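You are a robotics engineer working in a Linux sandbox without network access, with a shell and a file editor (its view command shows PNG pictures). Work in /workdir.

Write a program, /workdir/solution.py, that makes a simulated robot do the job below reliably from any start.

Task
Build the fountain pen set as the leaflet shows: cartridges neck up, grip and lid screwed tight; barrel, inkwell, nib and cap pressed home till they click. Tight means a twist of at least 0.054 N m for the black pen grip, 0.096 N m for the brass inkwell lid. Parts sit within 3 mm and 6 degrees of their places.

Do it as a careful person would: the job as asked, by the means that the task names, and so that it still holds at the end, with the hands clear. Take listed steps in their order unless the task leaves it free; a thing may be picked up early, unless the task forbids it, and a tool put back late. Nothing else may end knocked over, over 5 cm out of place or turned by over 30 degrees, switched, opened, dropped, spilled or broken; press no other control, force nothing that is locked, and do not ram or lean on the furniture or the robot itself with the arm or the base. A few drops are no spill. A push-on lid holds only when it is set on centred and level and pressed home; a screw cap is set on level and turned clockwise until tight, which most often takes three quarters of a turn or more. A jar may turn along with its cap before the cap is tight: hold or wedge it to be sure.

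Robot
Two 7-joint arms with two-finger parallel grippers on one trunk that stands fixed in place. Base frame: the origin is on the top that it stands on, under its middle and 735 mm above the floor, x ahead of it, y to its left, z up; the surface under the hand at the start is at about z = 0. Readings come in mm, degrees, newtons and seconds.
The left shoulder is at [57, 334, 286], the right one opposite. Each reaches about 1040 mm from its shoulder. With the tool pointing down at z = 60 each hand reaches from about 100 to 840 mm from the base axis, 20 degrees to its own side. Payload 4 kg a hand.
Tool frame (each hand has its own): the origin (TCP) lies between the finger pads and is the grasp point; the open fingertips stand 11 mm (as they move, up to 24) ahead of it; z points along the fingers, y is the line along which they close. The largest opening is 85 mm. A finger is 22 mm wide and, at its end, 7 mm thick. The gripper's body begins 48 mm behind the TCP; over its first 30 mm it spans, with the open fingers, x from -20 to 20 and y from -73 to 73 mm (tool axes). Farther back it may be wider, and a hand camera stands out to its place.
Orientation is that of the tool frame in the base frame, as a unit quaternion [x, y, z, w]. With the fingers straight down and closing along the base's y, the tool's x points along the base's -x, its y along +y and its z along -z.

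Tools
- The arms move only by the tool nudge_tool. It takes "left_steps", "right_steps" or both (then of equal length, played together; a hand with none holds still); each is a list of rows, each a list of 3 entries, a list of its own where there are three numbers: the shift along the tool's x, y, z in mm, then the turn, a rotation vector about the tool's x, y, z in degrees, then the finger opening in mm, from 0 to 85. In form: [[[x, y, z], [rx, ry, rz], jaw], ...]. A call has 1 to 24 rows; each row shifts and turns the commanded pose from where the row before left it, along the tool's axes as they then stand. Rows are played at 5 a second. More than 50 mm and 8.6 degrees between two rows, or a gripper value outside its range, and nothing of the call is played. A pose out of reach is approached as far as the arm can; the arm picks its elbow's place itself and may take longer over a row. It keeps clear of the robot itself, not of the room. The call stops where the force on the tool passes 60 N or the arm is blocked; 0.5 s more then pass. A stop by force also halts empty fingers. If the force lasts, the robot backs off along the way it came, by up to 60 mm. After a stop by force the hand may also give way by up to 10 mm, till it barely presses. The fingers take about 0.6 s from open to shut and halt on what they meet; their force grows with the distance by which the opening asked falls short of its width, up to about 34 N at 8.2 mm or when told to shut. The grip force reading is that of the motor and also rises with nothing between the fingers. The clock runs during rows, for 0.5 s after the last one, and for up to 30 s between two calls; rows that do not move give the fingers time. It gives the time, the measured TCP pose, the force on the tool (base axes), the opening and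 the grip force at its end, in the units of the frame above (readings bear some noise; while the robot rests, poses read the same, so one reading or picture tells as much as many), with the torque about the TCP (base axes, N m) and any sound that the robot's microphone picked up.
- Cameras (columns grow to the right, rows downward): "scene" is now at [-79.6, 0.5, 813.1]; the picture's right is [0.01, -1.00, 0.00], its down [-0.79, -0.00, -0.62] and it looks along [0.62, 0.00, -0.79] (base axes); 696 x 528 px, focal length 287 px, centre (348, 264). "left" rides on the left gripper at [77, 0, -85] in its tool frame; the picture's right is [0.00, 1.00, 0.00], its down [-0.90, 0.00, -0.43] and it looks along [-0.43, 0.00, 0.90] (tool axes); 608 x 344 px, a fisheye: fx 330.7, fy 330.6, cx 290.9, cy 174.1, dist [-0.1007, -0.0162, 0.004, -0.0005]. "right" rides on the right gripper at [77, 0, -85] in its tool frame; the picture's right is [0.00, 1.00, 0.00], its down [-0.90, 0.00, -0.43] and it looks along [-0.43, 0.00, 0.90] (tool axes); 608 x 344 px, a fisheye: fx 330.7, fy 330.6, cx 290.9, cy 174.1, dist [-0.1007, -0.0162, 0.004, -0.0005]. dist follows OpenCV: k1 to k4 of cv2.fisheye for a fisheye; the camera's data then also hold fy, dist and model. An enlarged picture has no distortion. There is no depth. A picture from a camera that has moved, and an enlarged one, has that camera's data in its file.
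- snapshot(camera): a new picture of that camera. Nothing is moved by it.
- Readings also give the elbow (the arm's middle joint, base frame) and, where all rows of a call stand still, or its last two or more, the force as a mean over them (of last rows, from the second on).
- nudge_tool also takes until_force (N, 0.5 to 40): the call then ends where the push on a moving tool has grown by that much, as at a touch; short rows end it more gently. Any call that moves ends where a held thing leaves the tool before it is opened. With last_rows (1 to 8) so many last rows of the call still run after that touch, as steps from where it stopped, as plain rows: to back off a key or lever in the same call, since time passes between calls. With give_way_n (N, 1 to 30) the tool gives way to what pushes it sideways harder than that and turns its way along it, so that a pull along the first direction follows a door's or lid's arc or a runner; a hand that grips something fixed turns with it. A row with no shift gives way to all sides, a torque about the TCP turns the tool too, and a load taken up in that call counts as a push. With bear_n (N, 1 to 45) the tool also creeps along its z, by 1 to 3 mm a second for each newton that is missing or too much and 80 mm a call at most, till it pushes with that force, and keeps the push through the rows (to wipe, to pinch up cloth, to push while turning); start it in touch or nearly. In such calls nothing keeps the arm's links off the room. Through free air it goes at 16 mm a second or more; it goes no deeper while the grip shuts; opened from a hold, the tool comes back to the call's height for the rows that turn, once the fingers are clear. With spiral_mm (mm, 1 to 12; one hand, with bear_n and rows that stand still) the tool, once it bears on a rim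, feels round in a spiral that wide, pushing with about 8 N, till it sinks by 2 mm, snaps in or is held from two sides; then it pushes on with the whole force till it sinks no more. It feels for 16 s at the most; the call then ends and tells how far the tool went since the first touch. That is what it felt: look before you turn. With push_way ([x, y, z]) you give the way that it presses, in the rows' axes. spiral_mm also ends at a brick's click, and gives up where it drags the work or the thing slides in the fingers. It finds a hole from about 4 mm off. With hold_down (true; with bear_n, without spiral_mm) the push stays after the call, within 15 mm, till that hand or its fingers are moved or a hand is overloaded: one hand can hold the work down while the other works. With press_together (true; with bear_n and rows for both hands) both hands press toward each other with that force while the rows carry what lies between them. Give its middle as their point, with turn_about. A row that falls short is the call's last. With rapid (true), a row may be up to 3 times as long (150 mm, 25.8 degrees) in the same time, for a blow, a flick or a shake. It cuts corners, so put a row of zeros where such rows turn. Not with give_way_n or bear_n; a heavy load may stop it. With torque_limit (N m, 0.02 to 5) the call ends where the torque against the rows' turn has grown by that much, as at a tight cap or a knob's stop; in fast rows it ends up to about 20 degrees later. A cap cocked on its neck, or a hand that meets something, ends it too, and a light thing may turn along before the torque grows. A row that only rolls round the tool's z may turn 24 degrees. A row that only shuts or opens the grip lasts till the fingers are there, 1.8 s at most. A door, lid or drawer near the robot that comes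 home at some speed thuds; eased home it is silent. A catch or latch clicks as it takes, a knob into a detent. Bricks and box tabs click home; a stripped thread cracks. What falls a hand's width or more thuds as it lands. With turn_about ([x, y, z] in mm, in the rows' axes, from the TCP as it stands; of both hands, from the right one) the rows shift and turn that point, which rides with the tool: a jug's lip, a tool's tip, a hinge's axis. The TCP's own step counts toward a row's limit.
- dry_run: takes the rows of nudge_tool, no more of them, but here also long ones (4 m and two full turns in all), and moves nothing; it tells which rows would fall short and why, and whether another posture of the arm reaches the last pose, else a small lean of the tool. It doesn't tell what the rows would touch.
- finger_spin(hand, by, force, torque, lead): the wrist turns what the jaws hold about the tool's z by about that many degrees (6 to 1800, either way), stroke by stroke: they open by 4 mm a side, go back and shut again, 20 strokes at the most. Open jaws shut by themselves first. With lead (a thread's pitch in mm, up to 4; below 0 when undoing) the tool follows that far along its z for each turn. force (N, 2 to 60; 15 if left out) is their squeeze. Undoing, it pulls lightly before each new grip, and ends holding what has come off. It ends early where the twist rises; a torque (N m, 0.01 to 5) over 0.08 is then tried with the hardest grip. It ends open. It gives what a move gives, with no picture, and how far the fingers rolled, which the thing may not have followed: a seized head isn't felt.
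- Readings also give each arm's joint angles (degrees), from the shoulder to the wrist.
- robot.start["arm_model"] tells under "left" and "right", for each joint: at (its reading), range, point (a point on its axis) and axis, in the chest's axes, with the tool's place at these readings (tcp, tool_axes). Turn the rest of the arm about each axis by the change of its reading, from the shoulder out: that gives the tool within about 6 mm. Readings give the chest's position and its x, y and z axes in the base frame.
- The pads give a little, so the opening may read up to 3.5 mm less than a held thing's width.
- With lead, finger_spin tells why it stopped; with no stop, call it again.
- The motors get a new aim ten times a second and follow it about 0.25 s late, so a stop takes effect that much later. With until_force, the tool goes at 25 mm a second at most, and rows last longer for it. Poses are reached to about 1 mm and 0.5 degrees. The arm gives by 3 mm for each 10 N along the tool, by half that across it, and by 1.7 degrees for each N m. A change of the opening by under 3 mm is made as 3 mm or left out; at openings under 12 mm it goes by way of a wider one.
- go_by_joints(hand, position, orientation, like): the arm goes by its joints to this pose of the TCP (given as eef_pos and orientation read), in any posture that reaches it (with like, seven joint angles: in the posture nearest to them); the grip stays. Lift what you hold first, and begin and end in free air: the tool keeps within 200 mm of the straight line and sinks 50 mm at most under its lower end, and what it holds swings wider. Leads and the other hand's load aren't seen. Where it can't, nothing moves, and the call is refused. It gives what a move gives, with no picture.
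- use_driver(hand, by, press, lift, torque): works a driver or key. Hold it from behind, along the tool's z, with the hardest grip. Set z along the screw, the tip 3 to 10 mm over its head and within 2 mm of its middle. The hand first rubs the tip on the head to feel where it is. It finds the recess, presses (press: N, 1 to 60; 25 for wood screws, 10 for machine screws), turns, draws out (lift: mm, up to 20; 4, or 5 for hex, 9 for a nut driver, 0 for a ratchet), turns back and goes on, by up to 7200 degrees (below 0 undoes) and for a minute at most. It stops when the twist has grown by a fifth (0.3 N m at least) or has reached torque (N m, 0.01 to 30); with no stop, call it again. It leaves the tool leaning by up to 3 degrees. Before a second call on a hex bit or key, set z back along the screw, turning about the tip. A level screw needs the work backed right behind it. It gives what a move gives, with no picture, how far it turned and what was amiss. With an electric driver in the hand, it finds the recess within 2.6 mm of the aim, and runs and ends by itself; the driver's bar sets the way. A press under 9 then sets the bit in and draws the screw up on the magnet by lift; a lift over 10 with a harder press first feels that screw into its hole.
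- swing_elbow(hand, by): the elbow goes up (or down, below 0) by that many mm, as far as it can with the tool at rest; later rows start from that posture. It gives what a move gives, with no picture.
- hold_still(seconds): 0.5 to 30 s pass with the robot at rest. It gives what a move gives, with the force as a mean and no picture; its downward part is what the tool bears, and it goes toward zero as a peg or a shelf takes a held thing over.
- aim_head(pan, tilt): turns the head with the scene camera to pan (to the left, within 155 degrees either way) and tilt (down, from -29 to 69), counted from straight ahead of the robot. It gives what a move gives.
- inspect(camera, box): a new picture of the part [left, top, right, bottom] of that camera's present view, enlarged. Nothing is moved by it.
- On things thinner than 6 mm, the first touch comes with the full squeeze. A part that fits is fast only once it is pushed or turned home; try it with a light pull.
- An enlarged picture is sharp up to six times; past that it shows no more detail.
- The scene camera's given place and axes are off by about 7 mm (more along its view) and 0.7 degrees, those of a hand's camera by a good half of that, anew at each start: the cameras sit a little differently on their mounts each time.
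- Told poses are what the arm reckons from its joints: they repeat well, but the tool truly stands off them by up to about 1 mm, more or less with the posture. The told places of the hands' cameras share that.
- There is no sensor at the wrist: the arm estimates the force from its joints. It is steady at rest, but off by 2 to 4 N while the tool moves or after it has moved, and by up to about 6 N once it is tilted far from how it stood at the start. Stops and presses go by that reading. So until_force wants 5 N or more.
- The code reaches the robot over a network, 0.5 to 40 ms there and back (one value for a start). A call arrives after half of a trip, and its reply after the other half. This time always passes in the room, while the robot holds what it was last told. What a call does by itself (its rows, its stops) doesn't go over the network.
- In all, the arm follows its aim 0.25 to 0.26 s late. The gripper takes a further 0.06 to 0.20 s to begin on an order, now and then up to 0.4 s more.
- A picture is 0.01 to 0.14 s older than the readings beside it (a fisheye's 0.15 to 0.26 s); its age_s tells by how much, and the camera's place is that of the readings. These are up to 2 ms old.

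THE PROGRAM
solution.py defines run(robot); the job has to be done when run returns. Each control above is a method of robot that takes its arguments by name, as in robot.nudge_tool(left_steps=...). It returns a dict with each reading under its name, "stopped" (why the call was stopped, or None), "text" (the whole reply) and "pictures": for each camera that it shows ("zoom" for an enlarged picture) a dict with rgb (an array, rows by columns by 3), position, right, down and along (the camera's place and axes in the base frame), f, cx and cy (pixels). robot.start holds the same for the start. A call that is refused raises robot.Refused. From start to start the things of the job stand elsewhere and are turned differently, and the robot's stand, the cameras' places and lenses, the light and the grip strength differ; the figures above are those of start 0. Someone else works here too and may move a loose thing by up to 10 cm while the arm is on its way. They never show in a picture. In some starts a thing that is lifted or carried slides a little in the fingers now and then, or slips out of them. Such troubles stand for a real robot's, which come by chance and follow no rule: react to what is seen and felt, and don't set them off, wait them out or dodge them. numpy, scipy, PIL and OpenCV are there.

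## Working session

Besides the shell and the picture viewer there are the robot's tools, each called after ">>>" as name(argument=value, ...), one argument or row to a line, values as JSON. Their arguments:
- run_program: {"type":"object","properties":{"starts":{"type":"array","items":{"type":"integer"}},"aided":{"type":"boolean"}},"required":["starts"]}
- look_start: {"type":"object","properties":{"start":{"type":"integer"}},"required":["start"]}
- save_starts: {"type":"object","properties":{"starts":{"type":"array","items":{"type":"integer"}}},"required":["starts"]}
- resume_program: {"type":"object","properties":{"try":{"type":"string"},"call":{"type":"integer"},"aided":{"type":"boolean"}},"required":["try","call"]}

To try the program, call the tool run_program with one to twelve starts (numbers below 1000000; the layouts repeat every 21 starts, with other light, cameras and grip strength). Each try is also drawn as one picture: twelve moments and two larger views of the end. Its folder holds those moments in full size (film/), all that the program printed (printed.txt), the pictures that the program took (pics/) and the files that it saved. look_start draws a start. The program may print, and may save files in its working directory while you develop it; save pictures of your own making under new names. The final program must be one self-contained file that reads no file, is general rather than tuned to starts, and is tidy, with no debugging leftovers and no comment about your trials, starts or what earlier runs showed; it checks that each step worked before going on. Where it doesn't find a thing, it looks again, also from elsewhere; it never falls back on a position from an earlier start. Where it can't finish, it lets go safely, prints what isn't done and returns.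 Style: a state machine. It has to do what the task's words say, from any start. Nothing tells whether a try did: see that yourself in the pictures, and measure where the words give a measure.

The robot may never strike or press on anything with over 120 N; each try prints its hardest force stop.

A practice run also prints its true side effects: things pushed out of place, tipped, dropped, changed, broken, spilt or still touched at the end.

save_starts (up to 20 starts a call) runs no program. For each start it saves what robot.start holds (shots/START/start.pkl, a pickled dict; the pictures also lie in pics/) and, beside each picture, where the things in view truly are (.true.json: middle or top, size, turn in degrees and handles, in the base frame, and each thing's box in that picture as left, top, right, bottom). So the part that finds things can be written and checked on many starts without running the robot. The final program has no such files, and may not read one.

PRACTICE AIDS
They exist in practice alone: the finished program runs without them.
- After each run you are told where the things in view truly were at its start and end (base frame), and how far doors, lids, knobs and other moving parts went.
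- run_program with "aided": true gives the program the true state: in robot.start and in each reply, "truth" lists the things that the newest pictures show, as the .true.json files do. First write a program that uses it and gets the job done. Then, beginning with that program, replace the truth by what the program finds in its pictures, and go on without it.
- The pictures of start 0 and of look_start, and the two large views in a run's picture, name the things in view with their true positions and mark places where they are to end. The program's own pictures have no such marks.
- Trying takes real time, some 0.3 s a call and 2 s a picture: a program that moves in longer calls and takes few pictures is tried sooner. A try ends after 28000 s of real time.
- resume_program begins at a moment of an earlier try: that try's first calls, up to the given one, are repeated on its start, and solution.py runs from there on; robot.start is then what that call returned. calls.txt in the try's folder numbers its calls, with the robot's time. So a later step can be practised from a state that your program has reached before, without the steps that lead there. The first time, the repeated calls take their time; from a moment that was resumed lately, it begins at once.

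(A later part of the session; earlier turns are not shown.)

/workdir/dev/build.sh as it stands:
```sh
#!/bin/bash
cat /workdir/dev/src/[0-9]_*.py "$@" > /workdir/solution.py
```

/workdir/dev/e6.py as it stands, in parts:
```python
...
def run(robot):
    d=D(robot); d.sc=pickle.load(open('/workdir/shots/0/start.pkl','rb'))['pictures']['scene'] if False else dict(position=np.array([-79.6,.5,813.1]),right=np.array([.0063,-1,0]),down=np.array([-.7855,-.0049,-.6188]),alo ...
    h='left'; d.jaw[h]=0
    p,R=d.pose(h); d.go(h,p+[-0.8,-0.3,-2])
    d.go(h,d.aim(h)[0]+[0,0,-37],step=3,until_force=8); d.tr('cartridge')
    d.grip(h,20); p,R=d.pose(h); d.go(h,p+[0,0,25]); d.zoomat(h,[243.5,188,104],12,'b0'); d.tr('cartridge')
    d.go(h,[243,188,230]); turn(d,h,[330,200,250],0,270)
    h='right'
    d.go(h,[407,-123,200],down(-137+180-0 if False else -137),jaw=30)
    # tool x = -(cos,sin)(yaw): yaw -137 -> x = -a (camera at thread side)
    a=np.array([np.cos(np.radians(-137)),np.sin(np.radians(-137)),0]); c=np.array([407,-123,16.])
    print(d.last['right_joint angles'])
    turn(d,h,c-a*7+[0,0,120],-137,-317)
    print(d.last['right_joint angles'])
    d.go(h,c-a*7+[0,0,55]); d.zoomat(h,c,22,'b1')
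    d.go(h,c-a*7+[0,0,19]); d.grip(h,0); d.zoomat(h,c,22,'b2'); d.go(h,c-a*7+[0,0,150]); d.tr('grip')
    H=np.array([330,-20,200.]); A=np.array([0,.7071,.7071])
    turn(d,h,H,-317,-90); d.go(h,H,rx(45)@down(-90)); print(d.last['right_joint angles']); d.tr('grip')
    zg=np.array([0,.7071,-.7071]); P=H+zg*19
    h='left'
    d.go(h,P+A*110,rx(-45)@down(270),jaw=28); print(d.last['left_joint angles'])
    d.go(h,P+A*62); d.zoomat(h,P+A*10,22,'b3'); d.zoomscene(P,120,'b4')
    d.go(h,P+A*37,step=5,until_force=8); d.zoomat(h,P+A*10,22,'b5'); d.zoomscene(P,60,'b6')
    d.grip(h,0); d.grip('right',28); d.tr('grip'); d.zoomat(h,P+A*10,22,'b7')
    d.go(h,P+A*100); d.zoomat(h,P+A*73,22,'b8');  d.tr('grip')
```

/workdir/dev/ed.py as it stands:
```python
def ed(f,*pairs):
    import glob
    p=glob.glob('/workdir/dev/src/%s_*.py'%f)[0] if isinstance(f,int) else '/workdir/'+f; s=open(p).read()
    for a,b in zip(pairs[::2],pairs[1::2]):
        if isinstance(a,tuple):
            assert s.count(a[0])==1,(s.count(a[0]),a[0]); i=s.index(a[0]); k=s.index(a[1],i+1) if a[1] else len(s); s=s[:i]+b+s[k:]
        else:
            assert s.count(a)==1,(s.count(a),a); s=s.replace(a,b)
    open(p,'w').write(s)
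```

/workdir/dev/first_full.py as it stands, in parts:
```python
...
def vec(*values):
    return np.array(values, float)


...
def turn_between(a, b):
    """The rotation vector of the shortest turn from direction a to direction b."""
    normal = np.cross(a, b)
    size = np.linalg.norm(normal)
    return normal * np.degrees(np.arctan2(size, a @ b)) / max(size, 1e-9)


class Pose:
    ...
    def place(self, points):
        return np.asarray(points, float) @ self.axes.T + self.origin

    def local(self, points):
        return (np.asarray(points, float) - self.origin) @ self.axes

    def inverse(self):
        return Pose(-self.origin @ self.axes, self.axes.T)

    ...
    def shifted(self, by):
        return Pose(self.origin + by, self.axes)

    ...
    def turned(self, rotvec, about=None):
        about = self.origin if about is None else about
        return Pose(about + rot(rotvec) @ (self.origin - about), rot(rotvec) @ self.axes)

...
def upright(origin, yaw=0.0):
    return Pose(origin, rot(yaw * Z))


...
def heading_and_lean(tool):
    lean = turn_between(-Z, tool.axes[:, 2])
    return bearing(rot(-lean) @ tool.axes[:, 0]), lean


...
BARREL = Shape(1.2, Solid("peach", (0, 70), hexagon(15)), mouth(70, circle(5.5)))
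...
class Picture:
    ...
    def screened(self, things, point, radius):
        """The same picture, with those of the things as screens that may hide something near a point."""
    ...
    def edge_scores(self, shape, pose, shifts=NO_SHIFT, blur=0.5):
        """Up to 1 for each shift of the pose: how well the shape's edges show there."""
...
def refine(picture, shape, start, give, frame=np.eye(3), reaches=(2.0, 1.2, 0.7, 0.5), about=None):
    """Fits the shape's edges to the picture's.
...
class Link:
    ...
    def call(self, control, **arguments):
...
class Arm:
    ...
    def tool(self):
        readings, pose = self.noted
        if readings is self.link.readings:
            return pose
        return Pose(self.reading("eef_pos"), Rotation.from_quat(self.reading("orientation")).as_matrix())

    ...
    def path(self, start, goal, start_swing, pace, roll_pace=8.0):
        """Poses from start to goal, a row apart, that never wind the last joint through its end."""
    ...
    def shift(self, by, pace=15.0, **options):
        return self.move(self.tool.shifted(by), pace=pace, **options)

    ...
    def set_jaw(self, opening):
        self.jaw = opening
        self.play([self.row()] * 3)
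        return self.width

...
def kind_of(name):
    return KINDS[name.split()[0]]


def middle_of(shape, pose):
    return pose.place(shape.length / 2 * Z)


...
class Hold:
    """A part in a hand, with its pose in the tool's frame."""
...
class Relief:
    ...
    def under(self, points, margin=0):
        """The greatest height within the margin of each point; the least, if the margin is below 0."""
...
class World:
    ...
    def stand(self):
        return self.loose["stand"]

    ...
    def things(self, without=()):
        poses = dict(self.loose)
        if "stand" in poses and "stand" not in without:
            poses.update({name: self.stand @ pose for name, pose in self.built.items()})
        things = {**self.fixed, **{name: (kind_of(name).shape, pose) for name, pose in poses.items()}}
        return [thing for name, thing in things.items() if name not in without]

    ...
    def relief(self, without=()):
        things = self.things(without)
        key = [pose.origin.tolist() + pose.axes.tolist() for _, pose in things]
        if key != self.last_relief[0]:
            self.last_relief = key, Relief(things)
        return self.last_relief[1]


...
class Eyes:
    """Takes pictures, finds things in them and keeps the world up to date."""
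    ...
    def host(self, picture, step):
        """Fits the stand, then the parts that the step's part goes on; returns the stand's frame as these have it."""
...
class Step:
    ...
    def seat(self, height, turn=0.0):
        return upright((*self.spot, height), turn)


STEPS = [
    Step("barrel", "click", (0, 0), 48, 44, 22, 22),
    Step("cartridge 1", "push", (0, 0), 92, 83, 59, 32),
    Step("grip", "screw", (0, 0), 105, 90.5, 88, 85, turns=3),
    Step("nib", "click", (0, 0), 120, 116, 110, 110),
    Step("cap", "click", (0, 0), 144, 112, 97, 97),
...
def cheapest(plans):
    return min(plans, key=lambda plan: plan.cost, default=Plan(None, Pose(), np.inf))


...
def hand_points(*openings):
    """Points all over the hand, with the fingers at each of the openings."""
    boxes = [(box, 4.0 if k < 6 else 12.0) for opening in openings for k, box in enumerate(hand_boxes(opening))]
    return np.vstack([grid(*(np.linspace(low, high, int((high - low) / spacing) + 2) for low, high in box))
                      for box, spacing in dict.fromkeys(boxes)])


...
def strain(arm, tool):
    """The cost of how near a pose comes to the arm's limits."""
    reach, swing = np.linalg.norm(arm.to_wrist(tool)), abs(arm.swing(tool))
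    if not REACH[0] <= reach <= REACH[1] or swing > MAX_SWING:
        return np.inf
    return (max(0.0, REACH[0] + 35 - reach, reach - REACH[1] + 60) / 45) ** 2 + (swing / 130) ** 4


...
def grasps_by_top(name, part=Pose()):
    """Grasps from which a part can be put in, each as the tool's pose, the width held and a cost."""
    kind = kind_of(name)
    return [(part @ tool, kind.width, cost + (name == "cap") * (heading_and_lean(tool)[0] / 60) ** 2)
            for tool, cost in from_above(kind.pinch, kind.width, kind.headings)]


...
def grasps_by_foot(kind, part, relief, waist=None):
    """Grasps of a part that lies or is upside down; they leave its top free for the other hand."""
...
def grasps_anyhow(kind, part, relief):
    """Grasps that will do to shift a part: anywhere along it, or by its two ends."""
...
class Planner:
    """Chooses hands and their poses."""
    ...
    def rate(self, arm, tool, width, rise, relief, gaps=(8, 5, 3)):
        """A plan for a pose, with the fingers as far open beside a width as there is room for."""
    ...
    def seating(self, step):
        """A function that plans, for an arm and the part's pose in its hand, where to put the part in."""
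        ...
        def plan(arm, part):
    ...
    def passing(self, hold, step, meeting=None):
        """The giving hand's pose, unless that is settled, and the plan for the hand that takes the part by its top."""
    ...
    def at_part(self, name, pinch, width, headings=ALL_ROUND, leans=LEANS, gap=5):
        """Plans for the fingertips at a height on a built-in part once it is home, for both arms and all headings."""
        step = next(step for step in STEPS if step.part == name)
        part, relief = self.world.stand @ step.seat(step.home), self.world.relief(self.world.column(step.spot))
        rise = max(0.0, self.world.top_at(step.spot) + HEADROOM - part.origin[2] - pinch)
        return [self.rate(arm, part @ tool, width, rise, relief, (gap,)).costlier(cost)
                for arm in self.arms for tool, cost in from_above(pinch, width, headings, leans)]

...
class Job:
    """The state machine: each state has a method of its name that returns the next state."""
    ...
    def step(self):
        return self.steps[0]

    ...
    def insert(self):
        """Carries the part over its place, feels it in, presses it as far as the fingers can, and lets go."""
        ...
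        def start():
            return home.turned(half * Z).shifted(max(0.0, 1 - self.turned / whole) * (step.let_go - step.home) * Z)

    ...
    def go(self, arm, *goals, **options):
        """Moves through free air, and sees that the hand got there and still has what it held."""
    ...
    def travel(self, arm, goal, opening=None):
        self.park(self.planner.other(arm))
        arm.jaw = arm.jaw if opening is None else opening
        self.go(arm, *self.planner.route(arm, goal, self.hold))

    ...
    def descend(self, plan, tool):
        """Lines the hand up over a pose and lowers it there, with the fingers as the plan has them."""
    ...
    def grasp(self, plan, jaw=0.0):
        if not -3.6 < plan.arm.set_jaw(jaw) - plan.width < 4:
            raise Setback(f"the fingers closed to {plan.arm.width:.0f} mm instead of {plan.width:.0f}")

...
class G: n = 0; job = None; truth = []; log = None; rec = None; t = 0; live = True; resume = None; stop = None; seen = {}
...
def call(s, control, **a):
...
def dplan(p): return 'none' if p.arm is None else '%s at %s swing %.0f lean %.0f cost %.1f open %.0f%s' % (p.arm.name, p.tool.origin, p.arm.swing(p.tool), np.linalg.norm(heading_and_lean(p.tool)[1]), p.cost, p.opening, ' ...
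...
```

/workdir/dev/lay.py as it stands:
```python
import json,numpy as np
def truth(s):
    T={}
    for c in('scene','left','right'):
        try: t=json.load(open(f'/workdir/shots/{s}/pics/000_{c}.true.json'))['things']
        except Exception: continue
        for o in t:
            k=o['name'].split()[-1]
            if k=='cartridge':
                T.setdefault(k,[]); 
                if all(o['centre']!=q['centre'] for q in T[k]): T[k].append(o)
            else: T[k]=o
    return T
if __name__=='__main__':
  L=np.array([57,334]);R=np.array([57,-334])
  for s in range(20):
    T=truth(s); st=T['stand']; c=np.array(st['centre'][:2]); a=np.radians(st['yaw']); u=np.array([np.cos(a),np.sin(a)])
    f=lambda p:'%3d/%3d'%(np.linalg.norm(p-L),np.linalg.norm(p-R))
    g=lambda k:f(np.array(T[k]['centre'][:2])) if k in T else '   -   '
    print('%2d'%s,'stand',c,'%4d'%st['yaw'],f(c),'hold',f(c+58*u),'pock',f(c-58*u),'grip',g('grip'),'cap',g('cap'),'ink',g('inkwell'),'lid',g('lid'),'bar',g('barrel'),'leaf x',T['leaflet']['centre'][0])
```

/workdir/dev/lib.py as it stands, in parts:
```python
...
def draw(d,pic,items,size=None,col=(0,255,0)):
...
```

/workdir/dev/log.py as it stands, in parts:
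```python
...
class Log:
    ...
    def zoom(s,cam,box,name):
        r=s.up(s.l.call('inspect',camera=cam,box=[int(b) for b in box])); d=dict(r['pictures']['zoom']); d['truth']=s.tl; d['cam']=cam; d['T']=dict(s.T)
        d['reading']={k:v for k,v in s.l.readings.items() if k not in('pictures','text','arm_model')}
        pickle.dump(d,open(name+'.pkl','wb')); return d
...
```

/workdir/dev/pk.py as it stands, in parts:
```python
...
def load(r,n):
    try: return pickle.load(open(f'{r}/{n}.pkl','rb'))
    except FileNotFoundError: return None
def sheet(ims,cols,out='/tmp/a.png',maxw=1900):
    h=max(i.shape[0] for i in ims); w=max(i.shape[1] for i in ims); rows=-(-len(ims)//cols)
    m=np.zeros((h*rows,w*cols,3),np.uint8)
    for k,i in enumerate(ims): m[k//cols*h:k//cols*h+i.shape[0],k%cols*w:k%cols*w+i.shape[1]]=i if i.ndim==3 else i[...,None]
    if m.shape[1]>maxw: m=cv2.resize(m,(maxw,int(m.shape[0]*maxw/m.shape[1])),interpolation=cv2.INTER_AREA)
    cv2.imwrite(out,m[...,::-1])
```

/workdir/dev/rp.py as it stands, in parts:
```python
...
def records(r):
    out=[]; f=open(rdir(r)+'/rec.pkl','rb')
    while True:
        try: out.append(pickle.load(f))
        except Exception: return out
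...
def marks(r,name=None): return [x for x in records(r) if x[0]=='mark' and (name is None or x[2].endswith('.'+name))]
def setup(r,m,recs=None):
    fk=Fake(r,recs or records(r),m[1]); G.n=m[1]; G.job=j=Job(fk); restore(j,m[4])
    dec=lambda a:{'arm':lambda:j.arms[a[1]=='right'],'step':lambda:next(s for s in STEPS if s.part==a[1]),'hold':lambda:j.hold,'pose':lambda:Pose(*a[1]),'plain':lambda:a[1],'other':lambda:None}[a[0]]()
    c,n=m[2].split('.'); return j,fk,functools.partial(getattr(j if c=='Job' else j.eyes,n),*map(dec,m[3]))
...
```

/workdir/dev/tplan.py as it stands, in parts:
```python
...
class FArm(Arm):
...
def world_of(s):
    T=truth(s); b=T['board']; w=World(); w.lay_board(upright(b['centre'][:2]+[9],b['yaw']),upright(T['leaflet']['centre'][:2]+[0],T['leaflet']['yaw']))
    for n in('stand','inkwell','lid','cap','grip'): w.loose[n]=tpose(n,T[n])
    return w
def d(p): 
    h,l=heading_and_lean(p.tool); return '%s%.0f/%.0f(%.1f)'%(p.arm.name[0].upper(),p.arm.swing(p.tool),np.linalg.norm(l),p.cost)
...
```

```bash
cd /workdir && cat > /tmp/x.py <<'EOF'
def sc(s):
    arm=s.arms[1]; arm.jaw=42; G.n=477
    st=arm.tool
    tr=lambda:[(o['tilt'],o['foot_top_z'][0],o['yaw'],o['centre'][:2]) for o in G.truth if 'blue ink' in o['name'] or 'stand' in o['name']]
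    def pull(n):
        s.go(arm,st.shifted(20*Z),st); arm.set_jaw(0); idle=arm.upthrust; z=arm.tool.origin[2]
        for k in range(n):
            arm.shift(1.6*Z,pace=1.6); print('  pull %.1f %.1f'%(arm.tool.origin[2]-z,arm.upthrust-idle),s.link.sounds,tr())
            if arm.upthrust-idle<-5.5: break
        arm.shift(-1.6*(k+1)*Z,pace=1.6); print('  back %.1f %.1f'%(arm.tool.origin[2]-z,arm.upthrust-idle),s.link.sounds); arm.set_jaw(42); print('  open',s.link.sounds)
    def press():
        arm.shift(30*Z); arm.set_jaw(0); idle=arm.upthrust
        arm.shift(-40*Z,pace=2,until_force=7); o=[]
        for k in range(8): arm.shift(-3.5*Z,pace=1.5); o.append('%.1f/%.0f%s'%(arm.tool.origin[2],arm.upthrust-idle,s.link.sounds or '')); s.link.sounds.clear()
        arm.shift(50*Z); arm.set_jaw(42); print('press',*o,s.link.sounds,tr())
    press(); pull(3); press(); pull(7); press(); pull(3)
    raise SystemExit
Job.screw=sc
EOF
python3 dev/rp.py resume 026 screw 300 "$(cat /tmp/x.py)"
```

```text
resume at call 302
```

>>> resume_program(
  try="027_start0",
  call=477,
  aided=true,
)

```text
start 0: the program ran to its end; ended at 826 s after 64 calls; force stops 0; side effects: none; picture: runs/030_start0/film.png
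truly, at the start (base frame, mm): green marble stand middle [243.0, 188.0, 33.0], turned -93.0 degrees; ink cartridge middle [223.0, -162.0, 46.0], turned -91.0 degrees; ink cartridge middle [222.0, -207.0, 46.0], turned -91.0 degrees; ink cartridge middle [221.0, -252.0, 46.0], turned -91.0 degrees; six-sided pen barrel middle [368.0, 62.0, 44.0], turned -91.0 degrees; black pen grip middle [407.0, -123.0, 16.0], turned -137.0 degrees; gold pen nib middle [371.0, 172.0, 30.0], turned -91.0 degrees; peach pen cap middle [280.0, 328.0, 17.0], turned -146.0 degrees; blue inkwell middle [275.0, -131.0, 29.0], turned 139.0 degrees; brass inkwell lid middle [368.0, -333.0, 16.0], turned -166.0 degrees; pen set leaflet middle [578.0, -19.0, 133.0], turned -90.0 degrees; cream craft board middle [297.0, -6.0, 12.0], turned -91.0 degrees
truly, at the end (base frame, mm): green marble stand middle [244.0, 192.0, 33.0], turned -93.0 degrees; ink cartridge middle [222.0, -206.0, 46.0], turned -91.0 degrees; ink cartridge middle [221.0, -251.0, 46.0], turned -91.0 degrees; six-sided pen barrel middle [244.0, 192.0, 66.0], turned -90.0 degrees; peach pen cap middle [244.0, 191.0, 133.0], turned -96.0 degrees; blue inkwell middle [247.0, 250.0, 43.0], turned 177.0 degrees; brass inkwell lid middle [247.0, 250.0, 62.0], turned -96.0 degrees; cream craft board middle [297.0, -6.0, 12.0], turned -91.0 degrees; orange t-shirt middle [211.0, 587.0, 38.0], its own corners (two of the hem, then the upper outer ends) [[138.0, 587.0, 1.0], [210.0, 601.0, 1.0], [264.0, 494.0, 1.0], [162.0, 672.0, 1.0]], the middle of its top edge [290.0, 578.0, 7.0], 19% lying open; pen set leaflet middle [578.0, -19.0, 133.0], turned -90.0 degrees
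press 90.7/5 90.6/12 90.6/18 90.5/23 90.5/29 90.7/34 90.6/39 90.6/44 [] [(0, 9.0, -93.0, [244.0, 191.0]), (0, 22.0, 177.0, [247.0, 249.0])]
  pull 1.7 -2.0 [] [(0, 9.0, -93.0, [244.0, 191.0]), (0, 23.0, 177.0, [247.0, 249.0])]
  pull 2.5 -1.9 [] [(0, 9.0, -93.0, [244.0, 191.0]), (0, 25.0, 177.0, [247.0, 249.0])]
  pull 4.5 -2.3 [] [(0, 9.0, -93.0, [244.0, 191.0]), (0, 27.0, 177.0, [247.0, 249.0])]
  back 1.1 1.7 []
  open []
press 91.9/6 91.7/12 91.6/16 91.2/22 90.5/26 90.5/32 90.4/38 90.4/42 [] [(0, 9.0, -93.0, [244.0, 191.0]), (0, 22.0, 177.0, [247.0, 250.0])]
  pull 0.0 -1.9 [] [(0, 9.0, -93.0, [244.0, 191.0]), (0, 22.0, 177.0, [247.0, 249.0])]
  pull 2.3 -1.2 [] [(0, 9.0, -93.0, [244.0, 191.0]), (1, 24.0, 176.0, [247.0, 249.0])]
  pull 3.7 -2.1 [] [(0, 9.0, -93.0, [244.0, 191.0]), (1, 25.0, 176.0, [247.0, 249.0])]
  pull 5.3 -2.3 [] [(0, 9.0, -93.0, [244.0, 191.0]), (1, 27.0, 176.0, [247.0, 249.0])]
  pull 6.8 -2.1 [] [(0, 9.0, -93.0, [244.0, 191.0]), (1, 29.0, 176.0, [247.0, 249.0])]
  pull 8.6 -2.0 [] [(0, 9.0, -93.0, [244.0, 191.0]), (1, 30.0, 176.0, [246.0, 249.0])]
  pull 10.2 -2.1 [] [(0, 9.0, -93.0, [244.0, 191.0]), (1, 32.0, 176.0, [246.0, 249.0])]
  back 1.2 2.9 []
  open []
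press 91.8/6 91.7/10 91.6/14 91.2/20 90.5/25 90.5/30 90.5/37 90.4/41 [] [(0, 9.0, -93.0, [244.0, 192.0]), (0, 22.0, 176.0, [247.0, 250.0])]
  pull 0.9 3.1 [] [(0, 9.0, -93.0, [244.0, 192.0]), (1, 23.0, 176.0, [247.0, 250.0])]
  pull 2.4 -1.3 [] [(0, 9.0, -93.0, [244.0, 192.0]), (1, 24.0, 176.0, [247.0, 250.0])]
  pull 4.1 -1.9 [] [(0, 9.0, -93.0, [244.0, 192.0]), (1, 26.0, 176.0, [247.0, 250.0])]
  back 0.9 1.9 []
  open []
dev stop
```

```bash
cd /workdir
cat > /tmp/h.py <<'EOF'
tr=lambda:[(o['tilt'],o['foot_top_z'][0],o['yaw'],o['centre'][:2]) for o in G.truth if 'blue ink' in o['name'] or 'stand' in o['name']]
def pull(s,arm,st,n):
    s.go(arm,st.shifted(20*Z),st); arm.set_jaw(0); idle=arm.upthrust; z=arm.tool.origin[2]; o=[]
    for k in range(n):
        arm.shift(1.6*Z,pace=1.6); o.append('%.1f/%.0f%s'%(arm.tool.origin[2]-z,arm.upthrust-idle,s.link.sounds or '')); s.link.sounds.clear()
        if arm.upthrust-idle<-5.5: break
    print('pull',*o,tr()); arm.shift(-1.6*(k+1)*Z,pace=1.6); arm.set_jaw(42); print('  open',s.link.sounds)
def push(s,arm,n=8):
    idle=arm.upthrust; arm.shift(-45*Z,pace=2,until_force=7); o=[]
    for k in range(n): arm.shift(-3.5*Z,pace=1.5); o.append('%.1f/%.0f%s'%(arm.tool.origin[2],arm.upthrust-idle,s.link.sounds or '')); s.link.sounds.clear()
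    arm.shift(3.5*n*Z); print('press',*o,s.link.sounds,tr())
EOF
cat > /tmp/x.py <<'EOF'
def sc(s):
    arm=s.arms[1]; arm.jaw=42; st=arm.tool
    s.world.built['lid']=s.step.seat(s.step.home)
    arm.set_jaw(0); arm.shift(40*Z); s.link.call('hold_still',seconds=3); print(tr(),s.link.sounds)
    push(s,arm,6); arm.set_jaw(42); print(s.link.sounds); pull(s,arm,st,3)
    # by the body
    s.world.loose['stand']=s.world.stand.shifted(vec(0,1.5,0))
    k=kind_of('inkwell'); plan=cheapest(s.planner.at_part('inkwell',k.pinch+4,k.width,k.headings)); print(dplan(plan))
    s.travel(plan.arm,plan.hover,plan.opening); s.descend(plan,plan.tool); a=plan.arm; s.grasp(plan); a.shift(15*Z); print(tr(),s.link.sounds); push(s,a,6); a.set_jaw(plan.opening); print(s.link.sounds)
    raise SystemExit
Job.screw=sc
EOF
python3 dev/rp.py resume 026 screw 300 "$(cat /tmp/h.py /tmp/x.py)"
```

```text
resume at call 302
```

>>> resume_program(
  try="027_start0",
  call=477,
  aided=true,
)

```text
start 0: the program ran to its end; ended at 794 s after 33 calls; force stops 0; side effects: none; picture: runs/031_start0/film.png
truly, at the start (base frame, mm): green marble stand middle [243.0, 188.0, 33.0], turned -93.0 degrees; ink cartridge middle [223.0, -162.0, 46.0], turned -91.0 degrees; ink cartridge middle [222.0, -207.0, 46.0], turned -91.0 degrees; ink cartridge middle [221.0, -252.0, 46.0], turned -91.0 degrees; six-sided pen barrel middle [368.0, 62.0, 44.0], turned -91.0 degrees; black pen grip middle [407.0, -123.0, 16.0], turned -137.0 degrees; gold pen nib middle [371.0, 172.0, 30.0], turned -91.0 degrees; peach pen cap middle [280.0, 328.0, 17.0], turned -146.0 degrees; blue inkwell middle [275.0, -131.0, 29.0], turned 139.0 degrees; brass inkwell lid middle [368.0,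 -333.0, 16.0], turned -166.0 degrees; pen set leaflet middle [578.0, -19.0, 133.0], turned -90.0 degrees; cream craft board middle [297.0, -6.0, 12.0], turned -91.0 degrees
truly, at the end (base frame, mm): green marble stand middle [244.0, 189.0, 33.0], turned -94.0 degrees; ink cartridge middle [222.0, -206.0, 46.0], turned -91.0 degrees; ink cartridge middle [221.0, -251.0, 46.0], turned -91.0 degrees; six-sided pen barrel middle [244.0, 189.0, 66.0], turned -90.0 degrees; peach pen cap middle [243.0, 188.0, 133.0], turned -96.0 degrees; blue inkwell middle [247.0, 247.0, 42.0], turned 176.0 degrees; brass inkwell lid middle [247.0, 247.0, 61.0], turned -96.0 degrees; cream craft board middle [297.0, -6.0, 12.0], turned -91.0 degrees; orange t-shirt middle [211.0, 587.0, 38.0], its own corners (two of the hem, then the upper outer ends) [[138.0, 587.0, 1.0], [210.0, 601.0, 1.0], [264.0, 494.0, 1.0], [162.0, 672.0, 1.0]], the middle of its top edge [290.0, 578.0, 7.0], 19% lying open; pen set leaflet middle [578.0, -19.0, 133.0], turned -90.0 degrees
[(0, 9.0, -93.0, [244.0, 190.0]), (1, 62.0, 176.0, [247.0, 248.0])] []
press 82.7/9 82.5/14 82.4/19 80.7/20 78.3/23 77.2/26['snap'] [] [(0, 9.0, -93.0, [243.0, 189.0]), (0, 22.0, 175.0, [247.0, 246.0])]
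[]
pull 0.0/-2['pop'] 1.9/-3 3.9/-3 [(0, 9.0, -93.0, [243.0, 189.0]), (0, 26.0, 175.0, [247.0, 247.0])]
  open []
right at [246.3 252.4  63.5] swing 13 lean 8 cost 1.5 open 52
[(0, 9.0, -93.0, [243.0, 188.0]), (0, 37.0, 176.0, [247.0, 247.0])] []
press 63.3/6 63.2/14 63.2/18 63.0/26['snap'] 62.2/28 61.2/34 [] [(0, 9.0, -94.0, [244.0, 189.0]), (0, 22.0, 176.0, [247.0, 247.0])]
[]
dev stop
```

```bash
cd /workdir
cat > /tmp/t.py <<'EOF'
import sys; sys.path.insert(0,'/workdir/dev')
from tplan import *
st=pickle.load(open('/workdir/shots/0/start.pkl','rb')); am=st['arm_model']['left']; print([j['range'] for j in am['joints']] if 'joints' in am else am)
ims=[]
for s in (19,16,14,8,12,4,5,7,9,10,18):
    w=world_of(s); r=w.relief(); h=r.heights[100:330,170:630][::-1,::-1]
    im=cv2.applyColorMap(np.clip(h*3,0,255).astype(np.uint8),cv2.COLORMAP_TURBO); cv2.putText(im,str(s),(5,20),0,.7,(255,255,255),2); ims.append(im[...,::-1])
sheet(ims,3)
T=truth(19); print(T['grip'],T['stand'])
EOF
python3 /tmp/t.py
```

```text
{'at': [-38.79, 32.65, -72.05, 94.28, 31.81, 76.66, 141.72], 'range': [[-175.0, 175.0], [-126.0, 126.0], [-175.0, 175.0], [2.0, 145.0], [-175.0, 175.0], [-117.0, 117.0], [-175.0, 175.0]], 'point': [[60.0, 330.0, -128.3], [56.6, 334.2, 0.0], [141.1, 410.3, 177.2], [226.8, 476.6, 357.6], [383.4, 346.3, 313.2], [464.3, 282.4, 289.0], [464.5, 282.0, 121.5]], 'axis': [[0.0, 0.0, -1.0], [-0.6265, 0.7794, 0.0], [0.4204, 0.338, 0.842], [0.4312, 0.7421, -0.5132], [0.7647, -0.6025, -0.2286], [0.6189, 0.7855, -0.0001], [0.0017, -0.0014, -1.0]], 'slides': [False, False, False, False, False, False, False], 'tcp': [464.7, 281.8, -20.5], 'tool_axes': [[-1.0, -0.0008, -0.0017], [-0.0008, 1.0, -0.0014], [0.0017, -0.0014, -1.0]]}
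{'name': 'black pen grip', 'centre': [341.0, 210.0, 16.0], 'size': [14.0, 14.0, 35.0], 'yaw': -117.0, 'tilt': 94, 'foot_top_z': [7.0, 24.0], 'box': [504, 31, 524, 53]} {'name': 'green marble stand', 'centre': [244.0, 186.0, 33.0], 'size': [184.0, 84.0, 48.0], 'yaw': -81.0, 'tilt': 0, 'foot_top_z': [9.0, 57.0], 'box': [429, -75, 561, 44]}
```

View /tmp/a.png

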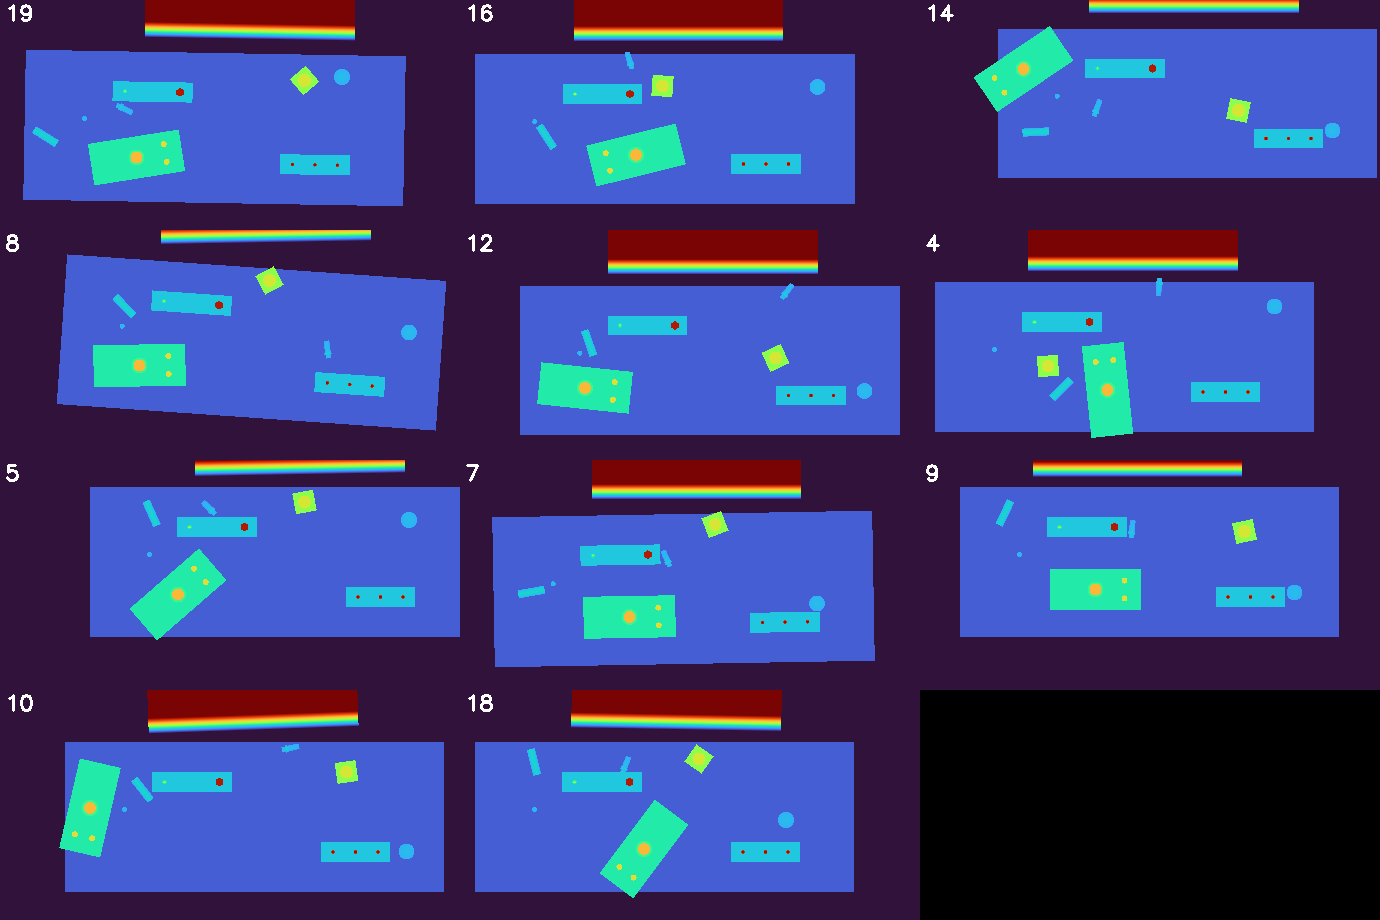

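```bash
cd /workdir && cat > /tmp/t.py <<'EOF'
import sys; sys.path.insert(0,'/workdir/dev')
from tplan import *
def prep(s,upto):
    w=world_of(s)
    for st in STEPS:
        if st.part==upto: return w,st
        w.loose.pop(st.part); w.built[st.part]=st.seat(st.home)
A=[FArm(None,'left'),FArm(None,'right')]
w,st=prep(19,'grip'); P=Planner(w,A); part=w.loose['grip']; r=w.relief(['grip']); k=kind_of('grip')
print(w.fixed['pen rack'][1].local(part.place([0*Z,35*Z])))
for tool,width,c in grasps_anyhow(k,part,r):
    if abs(heading_and_lean(tool)[1]).max()>1: continue
    hp=hand_points(width,width+6); p=tool.place(hp); o=[]
    for m in(0,2):
        bad=p[:,2]-np.where(hp[:,2]<-40,3,.3)<=r.under(p,m); o.append((int(bad.sum()),hp[bad].mean(0).round() if bad.any() else '',np.unique(r.under(p,m)[bad].round())))
    print(part.local(tool.origin).round(),width,'%.0f'%heading_and_lean(tool)[0],[round(strain(a,tool),1) for a in A],o)
for s in(16,14):
  w,st=prep(s,'cap'); P=Planner(w,A); part=w.loose['cap']; r=w.relief(['cap']); k=kind_of('cap'); seating=P.seating(st)
  for a in A:
    for tool,width,c in grasps_by_foot(k,part,r):
        p=P.rate(a,tool,width,40,r)
        if p.cost<99:
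            try: q=d(P.passing(Hold(a,'cap',tool.inverse()@part),st)[1])
            except Setback: q='no'
            print(s,d(p),q)
    print(a.name,'seat',[round(seating(a,t.inverse()).cost+c,1) for t,_,c in grasps_by_top('cap')[::5]])
EOF
python3 /tmp/t.py
```

```text
[[-71.33 -27.49   8.22]
 [-39.95 -42.8    5.78]]
[-17.  -0.  -5.] 11.6 -117 [0.3, inf] [(164, array([ -1., -14.,  18.]), array([23.], dtype=float32)), (208, array([ -1., -13.,  18.]), array([23.], dtype=float32))]
[-17.  -0.  -5.] 11.6 63 [0.2, 0.0] [(164, array([ 1., 14., 18.]), array([23.], dtype=float32)), (208, array([ 1., 13., 18.]), array([23.], dtype=float32))]
[-17.  -0.   0.] 11.6 -117 [0.3, inf] [(154, array([ -2., -14.,  18.]), array([23.], dtype=float32)), (180, array([ -2., -13.,  18.]), array([23.], dtype=float32))]
[-17.  -0.   0.] 11.6 63 [0.2, 0.0] [(154, array([ 2., 14., 18.]), array([23.], dtype=float32)), (180, array([ 2., 13., 18.]), array([23.], dtype=float32))]
[-18.   0.   6.] 11.6 -117 [0.3, inf] [(116, array([ -4., -15.,  17.]), array([23.], dtype=float32)), (150, array([ -3., -14.,  18.]), array([23.], dtype=float32))]
[-18.   0.   6.] 11.6 63 [0.2, 0.0] [(116, array([ 4., 15., 17.]), array([23.], dtype=float32)), (150, array([ 3., 14., 18.]), array([23.], dtype=float32))]
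[-18.  -0.  11.] 11.6 -117 [0.3, inf] [(76, array([ -4., -16.,  17.]), array([23.], dtype=float32)), (104, array([ -4., -15.,  17.]), array([23.], dtype=float32))]
[-18.  -0.  11.] 11.6 63 [0.2, 0.0] [(76, array([ 4., 16., 17.]), array([23.], dtype=float32)), (104, array([ 4., 15., 17.]), array([23.], dtype=float32))]
[-18.   0.  16.] 11.6 -117 [0.3, inf] [(42, array([ -4., -18.,  17.]), array([23.], dtype=float32)), (76, array([ -3., -16.,  17.]), array([23.], dtype=float32))]
[-18.   0.  16.] 11.6 63 [0.2, 0.0] [(42, array([ 4., 18., 17.]), array([23.], dtype=float32)), (76, array([ 3., 16., 17.]), array([23.], dtype=float32))]
[-19.  -0.  22.] 11.6 -117 [0.3, inf] [(24, array([ -4., -19.,  17.]), array([23.], dtype=float32)), (38, array([ -4., -19.,  17.]), array([23.], dtype=float32))]
[-19.  -0.  22.] 11.6 63 [0.2, 0.0] [(24, array([ 4., 19., 17.]), array([23.], dtype=float32)), (38, array([ 4., 19., 17.]), array([23.], dtype=float32))]
[-19.   0.  27.] 11.6 -117 [0.2, inf] [(10, array([ -5., -21.,  16.]), array([23.], dtype=float32)), (24, array([ -5., -19.,  17.]), array([23.], dtype=float32))]
[-19.   0.  27.] 11.6 63 [0.2, 0.0] [(10, array([ 5., 21., 16.]), array([23.], dtype=float32)), (24, array([ 5., 19., 17.]), array([23.], dtype=float32))]
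[-20.  -0.  32.] 11.6 -117 [0.2, inf] [(2, array([ -8., -22.,  16.]), array([23.], dtype=float32)), (10, array([ -5., -21.,  16.]), array([23.], dtype=float32))]
[-20.  -0.  32.] 11.6 63 [0.2, 0.0] [(2, array([ 8., 22., 16.]), array([23.], dtype=float32)), (10, array([ 5., 21., 16.]), array([23.], dtype=float32))]
[-20.   0.  38.] 11.6 -117 [0.2, inf] [(0, '', array([], dtype=float32)), (2, array([ -8., -22.,  16.]), array([23.], dtype=float32))]
[-20.   0.  38.] 11.6 63 [0.2, 0.0] [(0, '', array([], dtype=float32)), (2, array([ 8., 22., 16.]), array([23.], dtype=float32))]
[-17.  -7.  16.] 35.0 -27 [0.0, 0.2] [(0, '', array([], dtype=float32)), (12, array([ 11., -25.,  17.]), array([23.], dtype=float32))]
[-17.  -7.  16.] 35.0 153 [inf, 0.2] [(0, '', array([], dtype=float32)), (12, array([-11.,  25.,  17.]), array([23.], dtype=float32))]
[-17.   0.  16.] 35.0 -27 [0.0, 0.2] [(46, array([  9., -24.,  17.]), array([23.], dtype=float32)), (82, array([  7., -24.,  16.]), array([23.], dtype=float32))]
[-17.   0.  16.] 35.0 153 [inf, 0.2] [(46, array([-9., 24., 17.]), array([23.], dtype=float32)), (82, array([-7., 24., 16.]), array([23.], dtype=float32))]
[-17.   7.  16.] 35.0 -27 [0.0, 0.2] [(114, array([  6., -24.,  17.]), array([23.], dtype=float32)), (144, array([  4., -24.,  16.]), array([23.], dtype=float32))]
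[-17.   7.  16.] 35.0 153 [inf, 0.2] [(114, array([-6., 24., 17.]), array([23.], dtype=float32)), (144, array([-4., 24., 16.]), array([23.], dtype=float32))]
16 L36/15(0.7) R-67/35(3.5)
16 L-144/15(3.7) R-22/35(3.3)
left seat [inf, inf, 3.4, inf, 2.6, inf, 2.2]
16 R-38/0(0.7) no
16 R-41/8(0.7) L145/55(8.3)
16 R-36/8(1.2) no
16 R-44/15(0.7) L142/52(7.2)
16 R-34/15(3.5) no
16 R142/0(3.5) no
16 R144/8(4.2) no
16 R139/8(3.3) L145/55(8.7)
16 R136/15(3.1) L142/52(7.6)
right seat [0.7, 0.8, 0.8, 1.1, 1.0, 1.6, 1.3]
14 L-68/0(1.7) R-52/41(4.3)
14 L-59/8(0.9) R-71/36(4.5)
14 L-52/15(0.8) no
14 L112/0(2.6) R-52/41(4.8)
14 L121/8(2.3) R-56/38(4.8)
14 L128/15(2.6) R-76/30(5.1)
left seat [3.1, inf, 2.3, inf, 1.9, inf, 1.8]
14 R25/0(0.7) L-135/43(11.3)
14 R27/8(0.7) L-132/39(10.9)
14 R23/8(1.1) L145/55(8.4)
14 R29/15(0.7) L-145/38(10.4)
14 R22/15(3.6) L142/52(7.1)
right seat [np.float64(inf), np.float64(inf), np.float64(inf), np.float64(inf), np.float64(inf), np.float64(inf), np.float64(inf)]
```

```bash
cd /workdir && cat > /tmp/t.py <<'EOF'
import sys; sys.path.insert(0,'/workdir/dev')
from rp import *
G.log=open('/dev/null','w')
got=[]
_h=Eyes.host
def h(s,pic,step):
    r=_h(s,pic,step); got.append((pic,r)); return r
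Eyes.host=h
recs=records('026'); ims=[]
for m in marks('026','seated')[:8]:
    j,fk,f=setup('026',m,recs); f(); pic,host=got[-1]; w=j.world
    pose=host@w.built['barrel']; pic=pic.screened(w.things(['barrel']),middle_of(BARREL,pose),70)
    T=np.arange(-9,10,1.); out=[]
    for t in T:
        p=refine(pic,BARREL,upright(pose.origin,w.stand.yaw+t).turned(turn_between(Z,pose.axes[:,2])),vec(.5,.5,.3,.5,.5,0),reaches=(.7,.5)); out.append(pic.edge_scores(BARREL,p,blur=.25)[0])
    p=refine(pic,BARREL,pose,vec(.5,.5,.3,.5,.5,8),reaches=(1.2,.7,.5,.4))
    print(m[1],[o['yaw'] for o in G.truth if 'barrel' in o['name']],'best %.1f refine %.1f'%(w.stand.yaw+T[np.argmax(out)],p.yaw),(np.array(out)*100).round())
    ims.append(draw(fk.shots[-1],pic,[(BARREL,p)],450))
sheet(ims,4)
EOF
python3 /tmp/t.py
```

```text
52 [-94.0] best -94.1 refine -93.7 [61. 63. 65. 62. 64. 65. 66. 66. 66. 66. 66. 65. 64. 63. 60. 63. 61. 60. 53.]
81 [-94.0] best -98.1 refine -93.1 [57. 61. 63. 64. 65. 58. 59. 60. 60. 61. 61. 61. 60. 58. 64. 63. 61. 60. 58.]
101 [-94.0] best -97.1 refine -93.5 [47. 55. 60. 62. 63. 65. 61. 62. 63. 63. 63. 62. 61. 60. 58. 57. 60. 60. 58.]
135 [-94.0] best -94.1 refine -93.6 [44. 45. 45. 45. 47. 50. 56. 61. 63. 63. 61. 56. 50. 46. 43. 43. 42. 41. 40.]
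177 [-94.0] best -87.6 refine -94.3 [54. 63. 64. 65. 66. 62. 63. 64. 65. 65. 64. 62. 62. 61. 61. 67. 66. 64. 63.]
185 [-89.0] best -87.6 refine -89.3 [55. 59. 59. 57. 58. 59. 60. 61. 62. 63. 64. 64. 65. 65. 64. 70. 68. 67. 64.]
208 [-90.0] best -88.4 refine -91.5 [16. 14. 15. 41. 55. 54. 55. 55. 57. 58. 59. 60. 60. 60. 65. 65. 63. 62. 59.]
250 [-90.0] best -89.4 refine -90.4 [34. 36. 38. 39. 40. 41. 43. 44. 47. 50. 53. 59. 61. 62. 58. 54. 53. 54. 52.]
```

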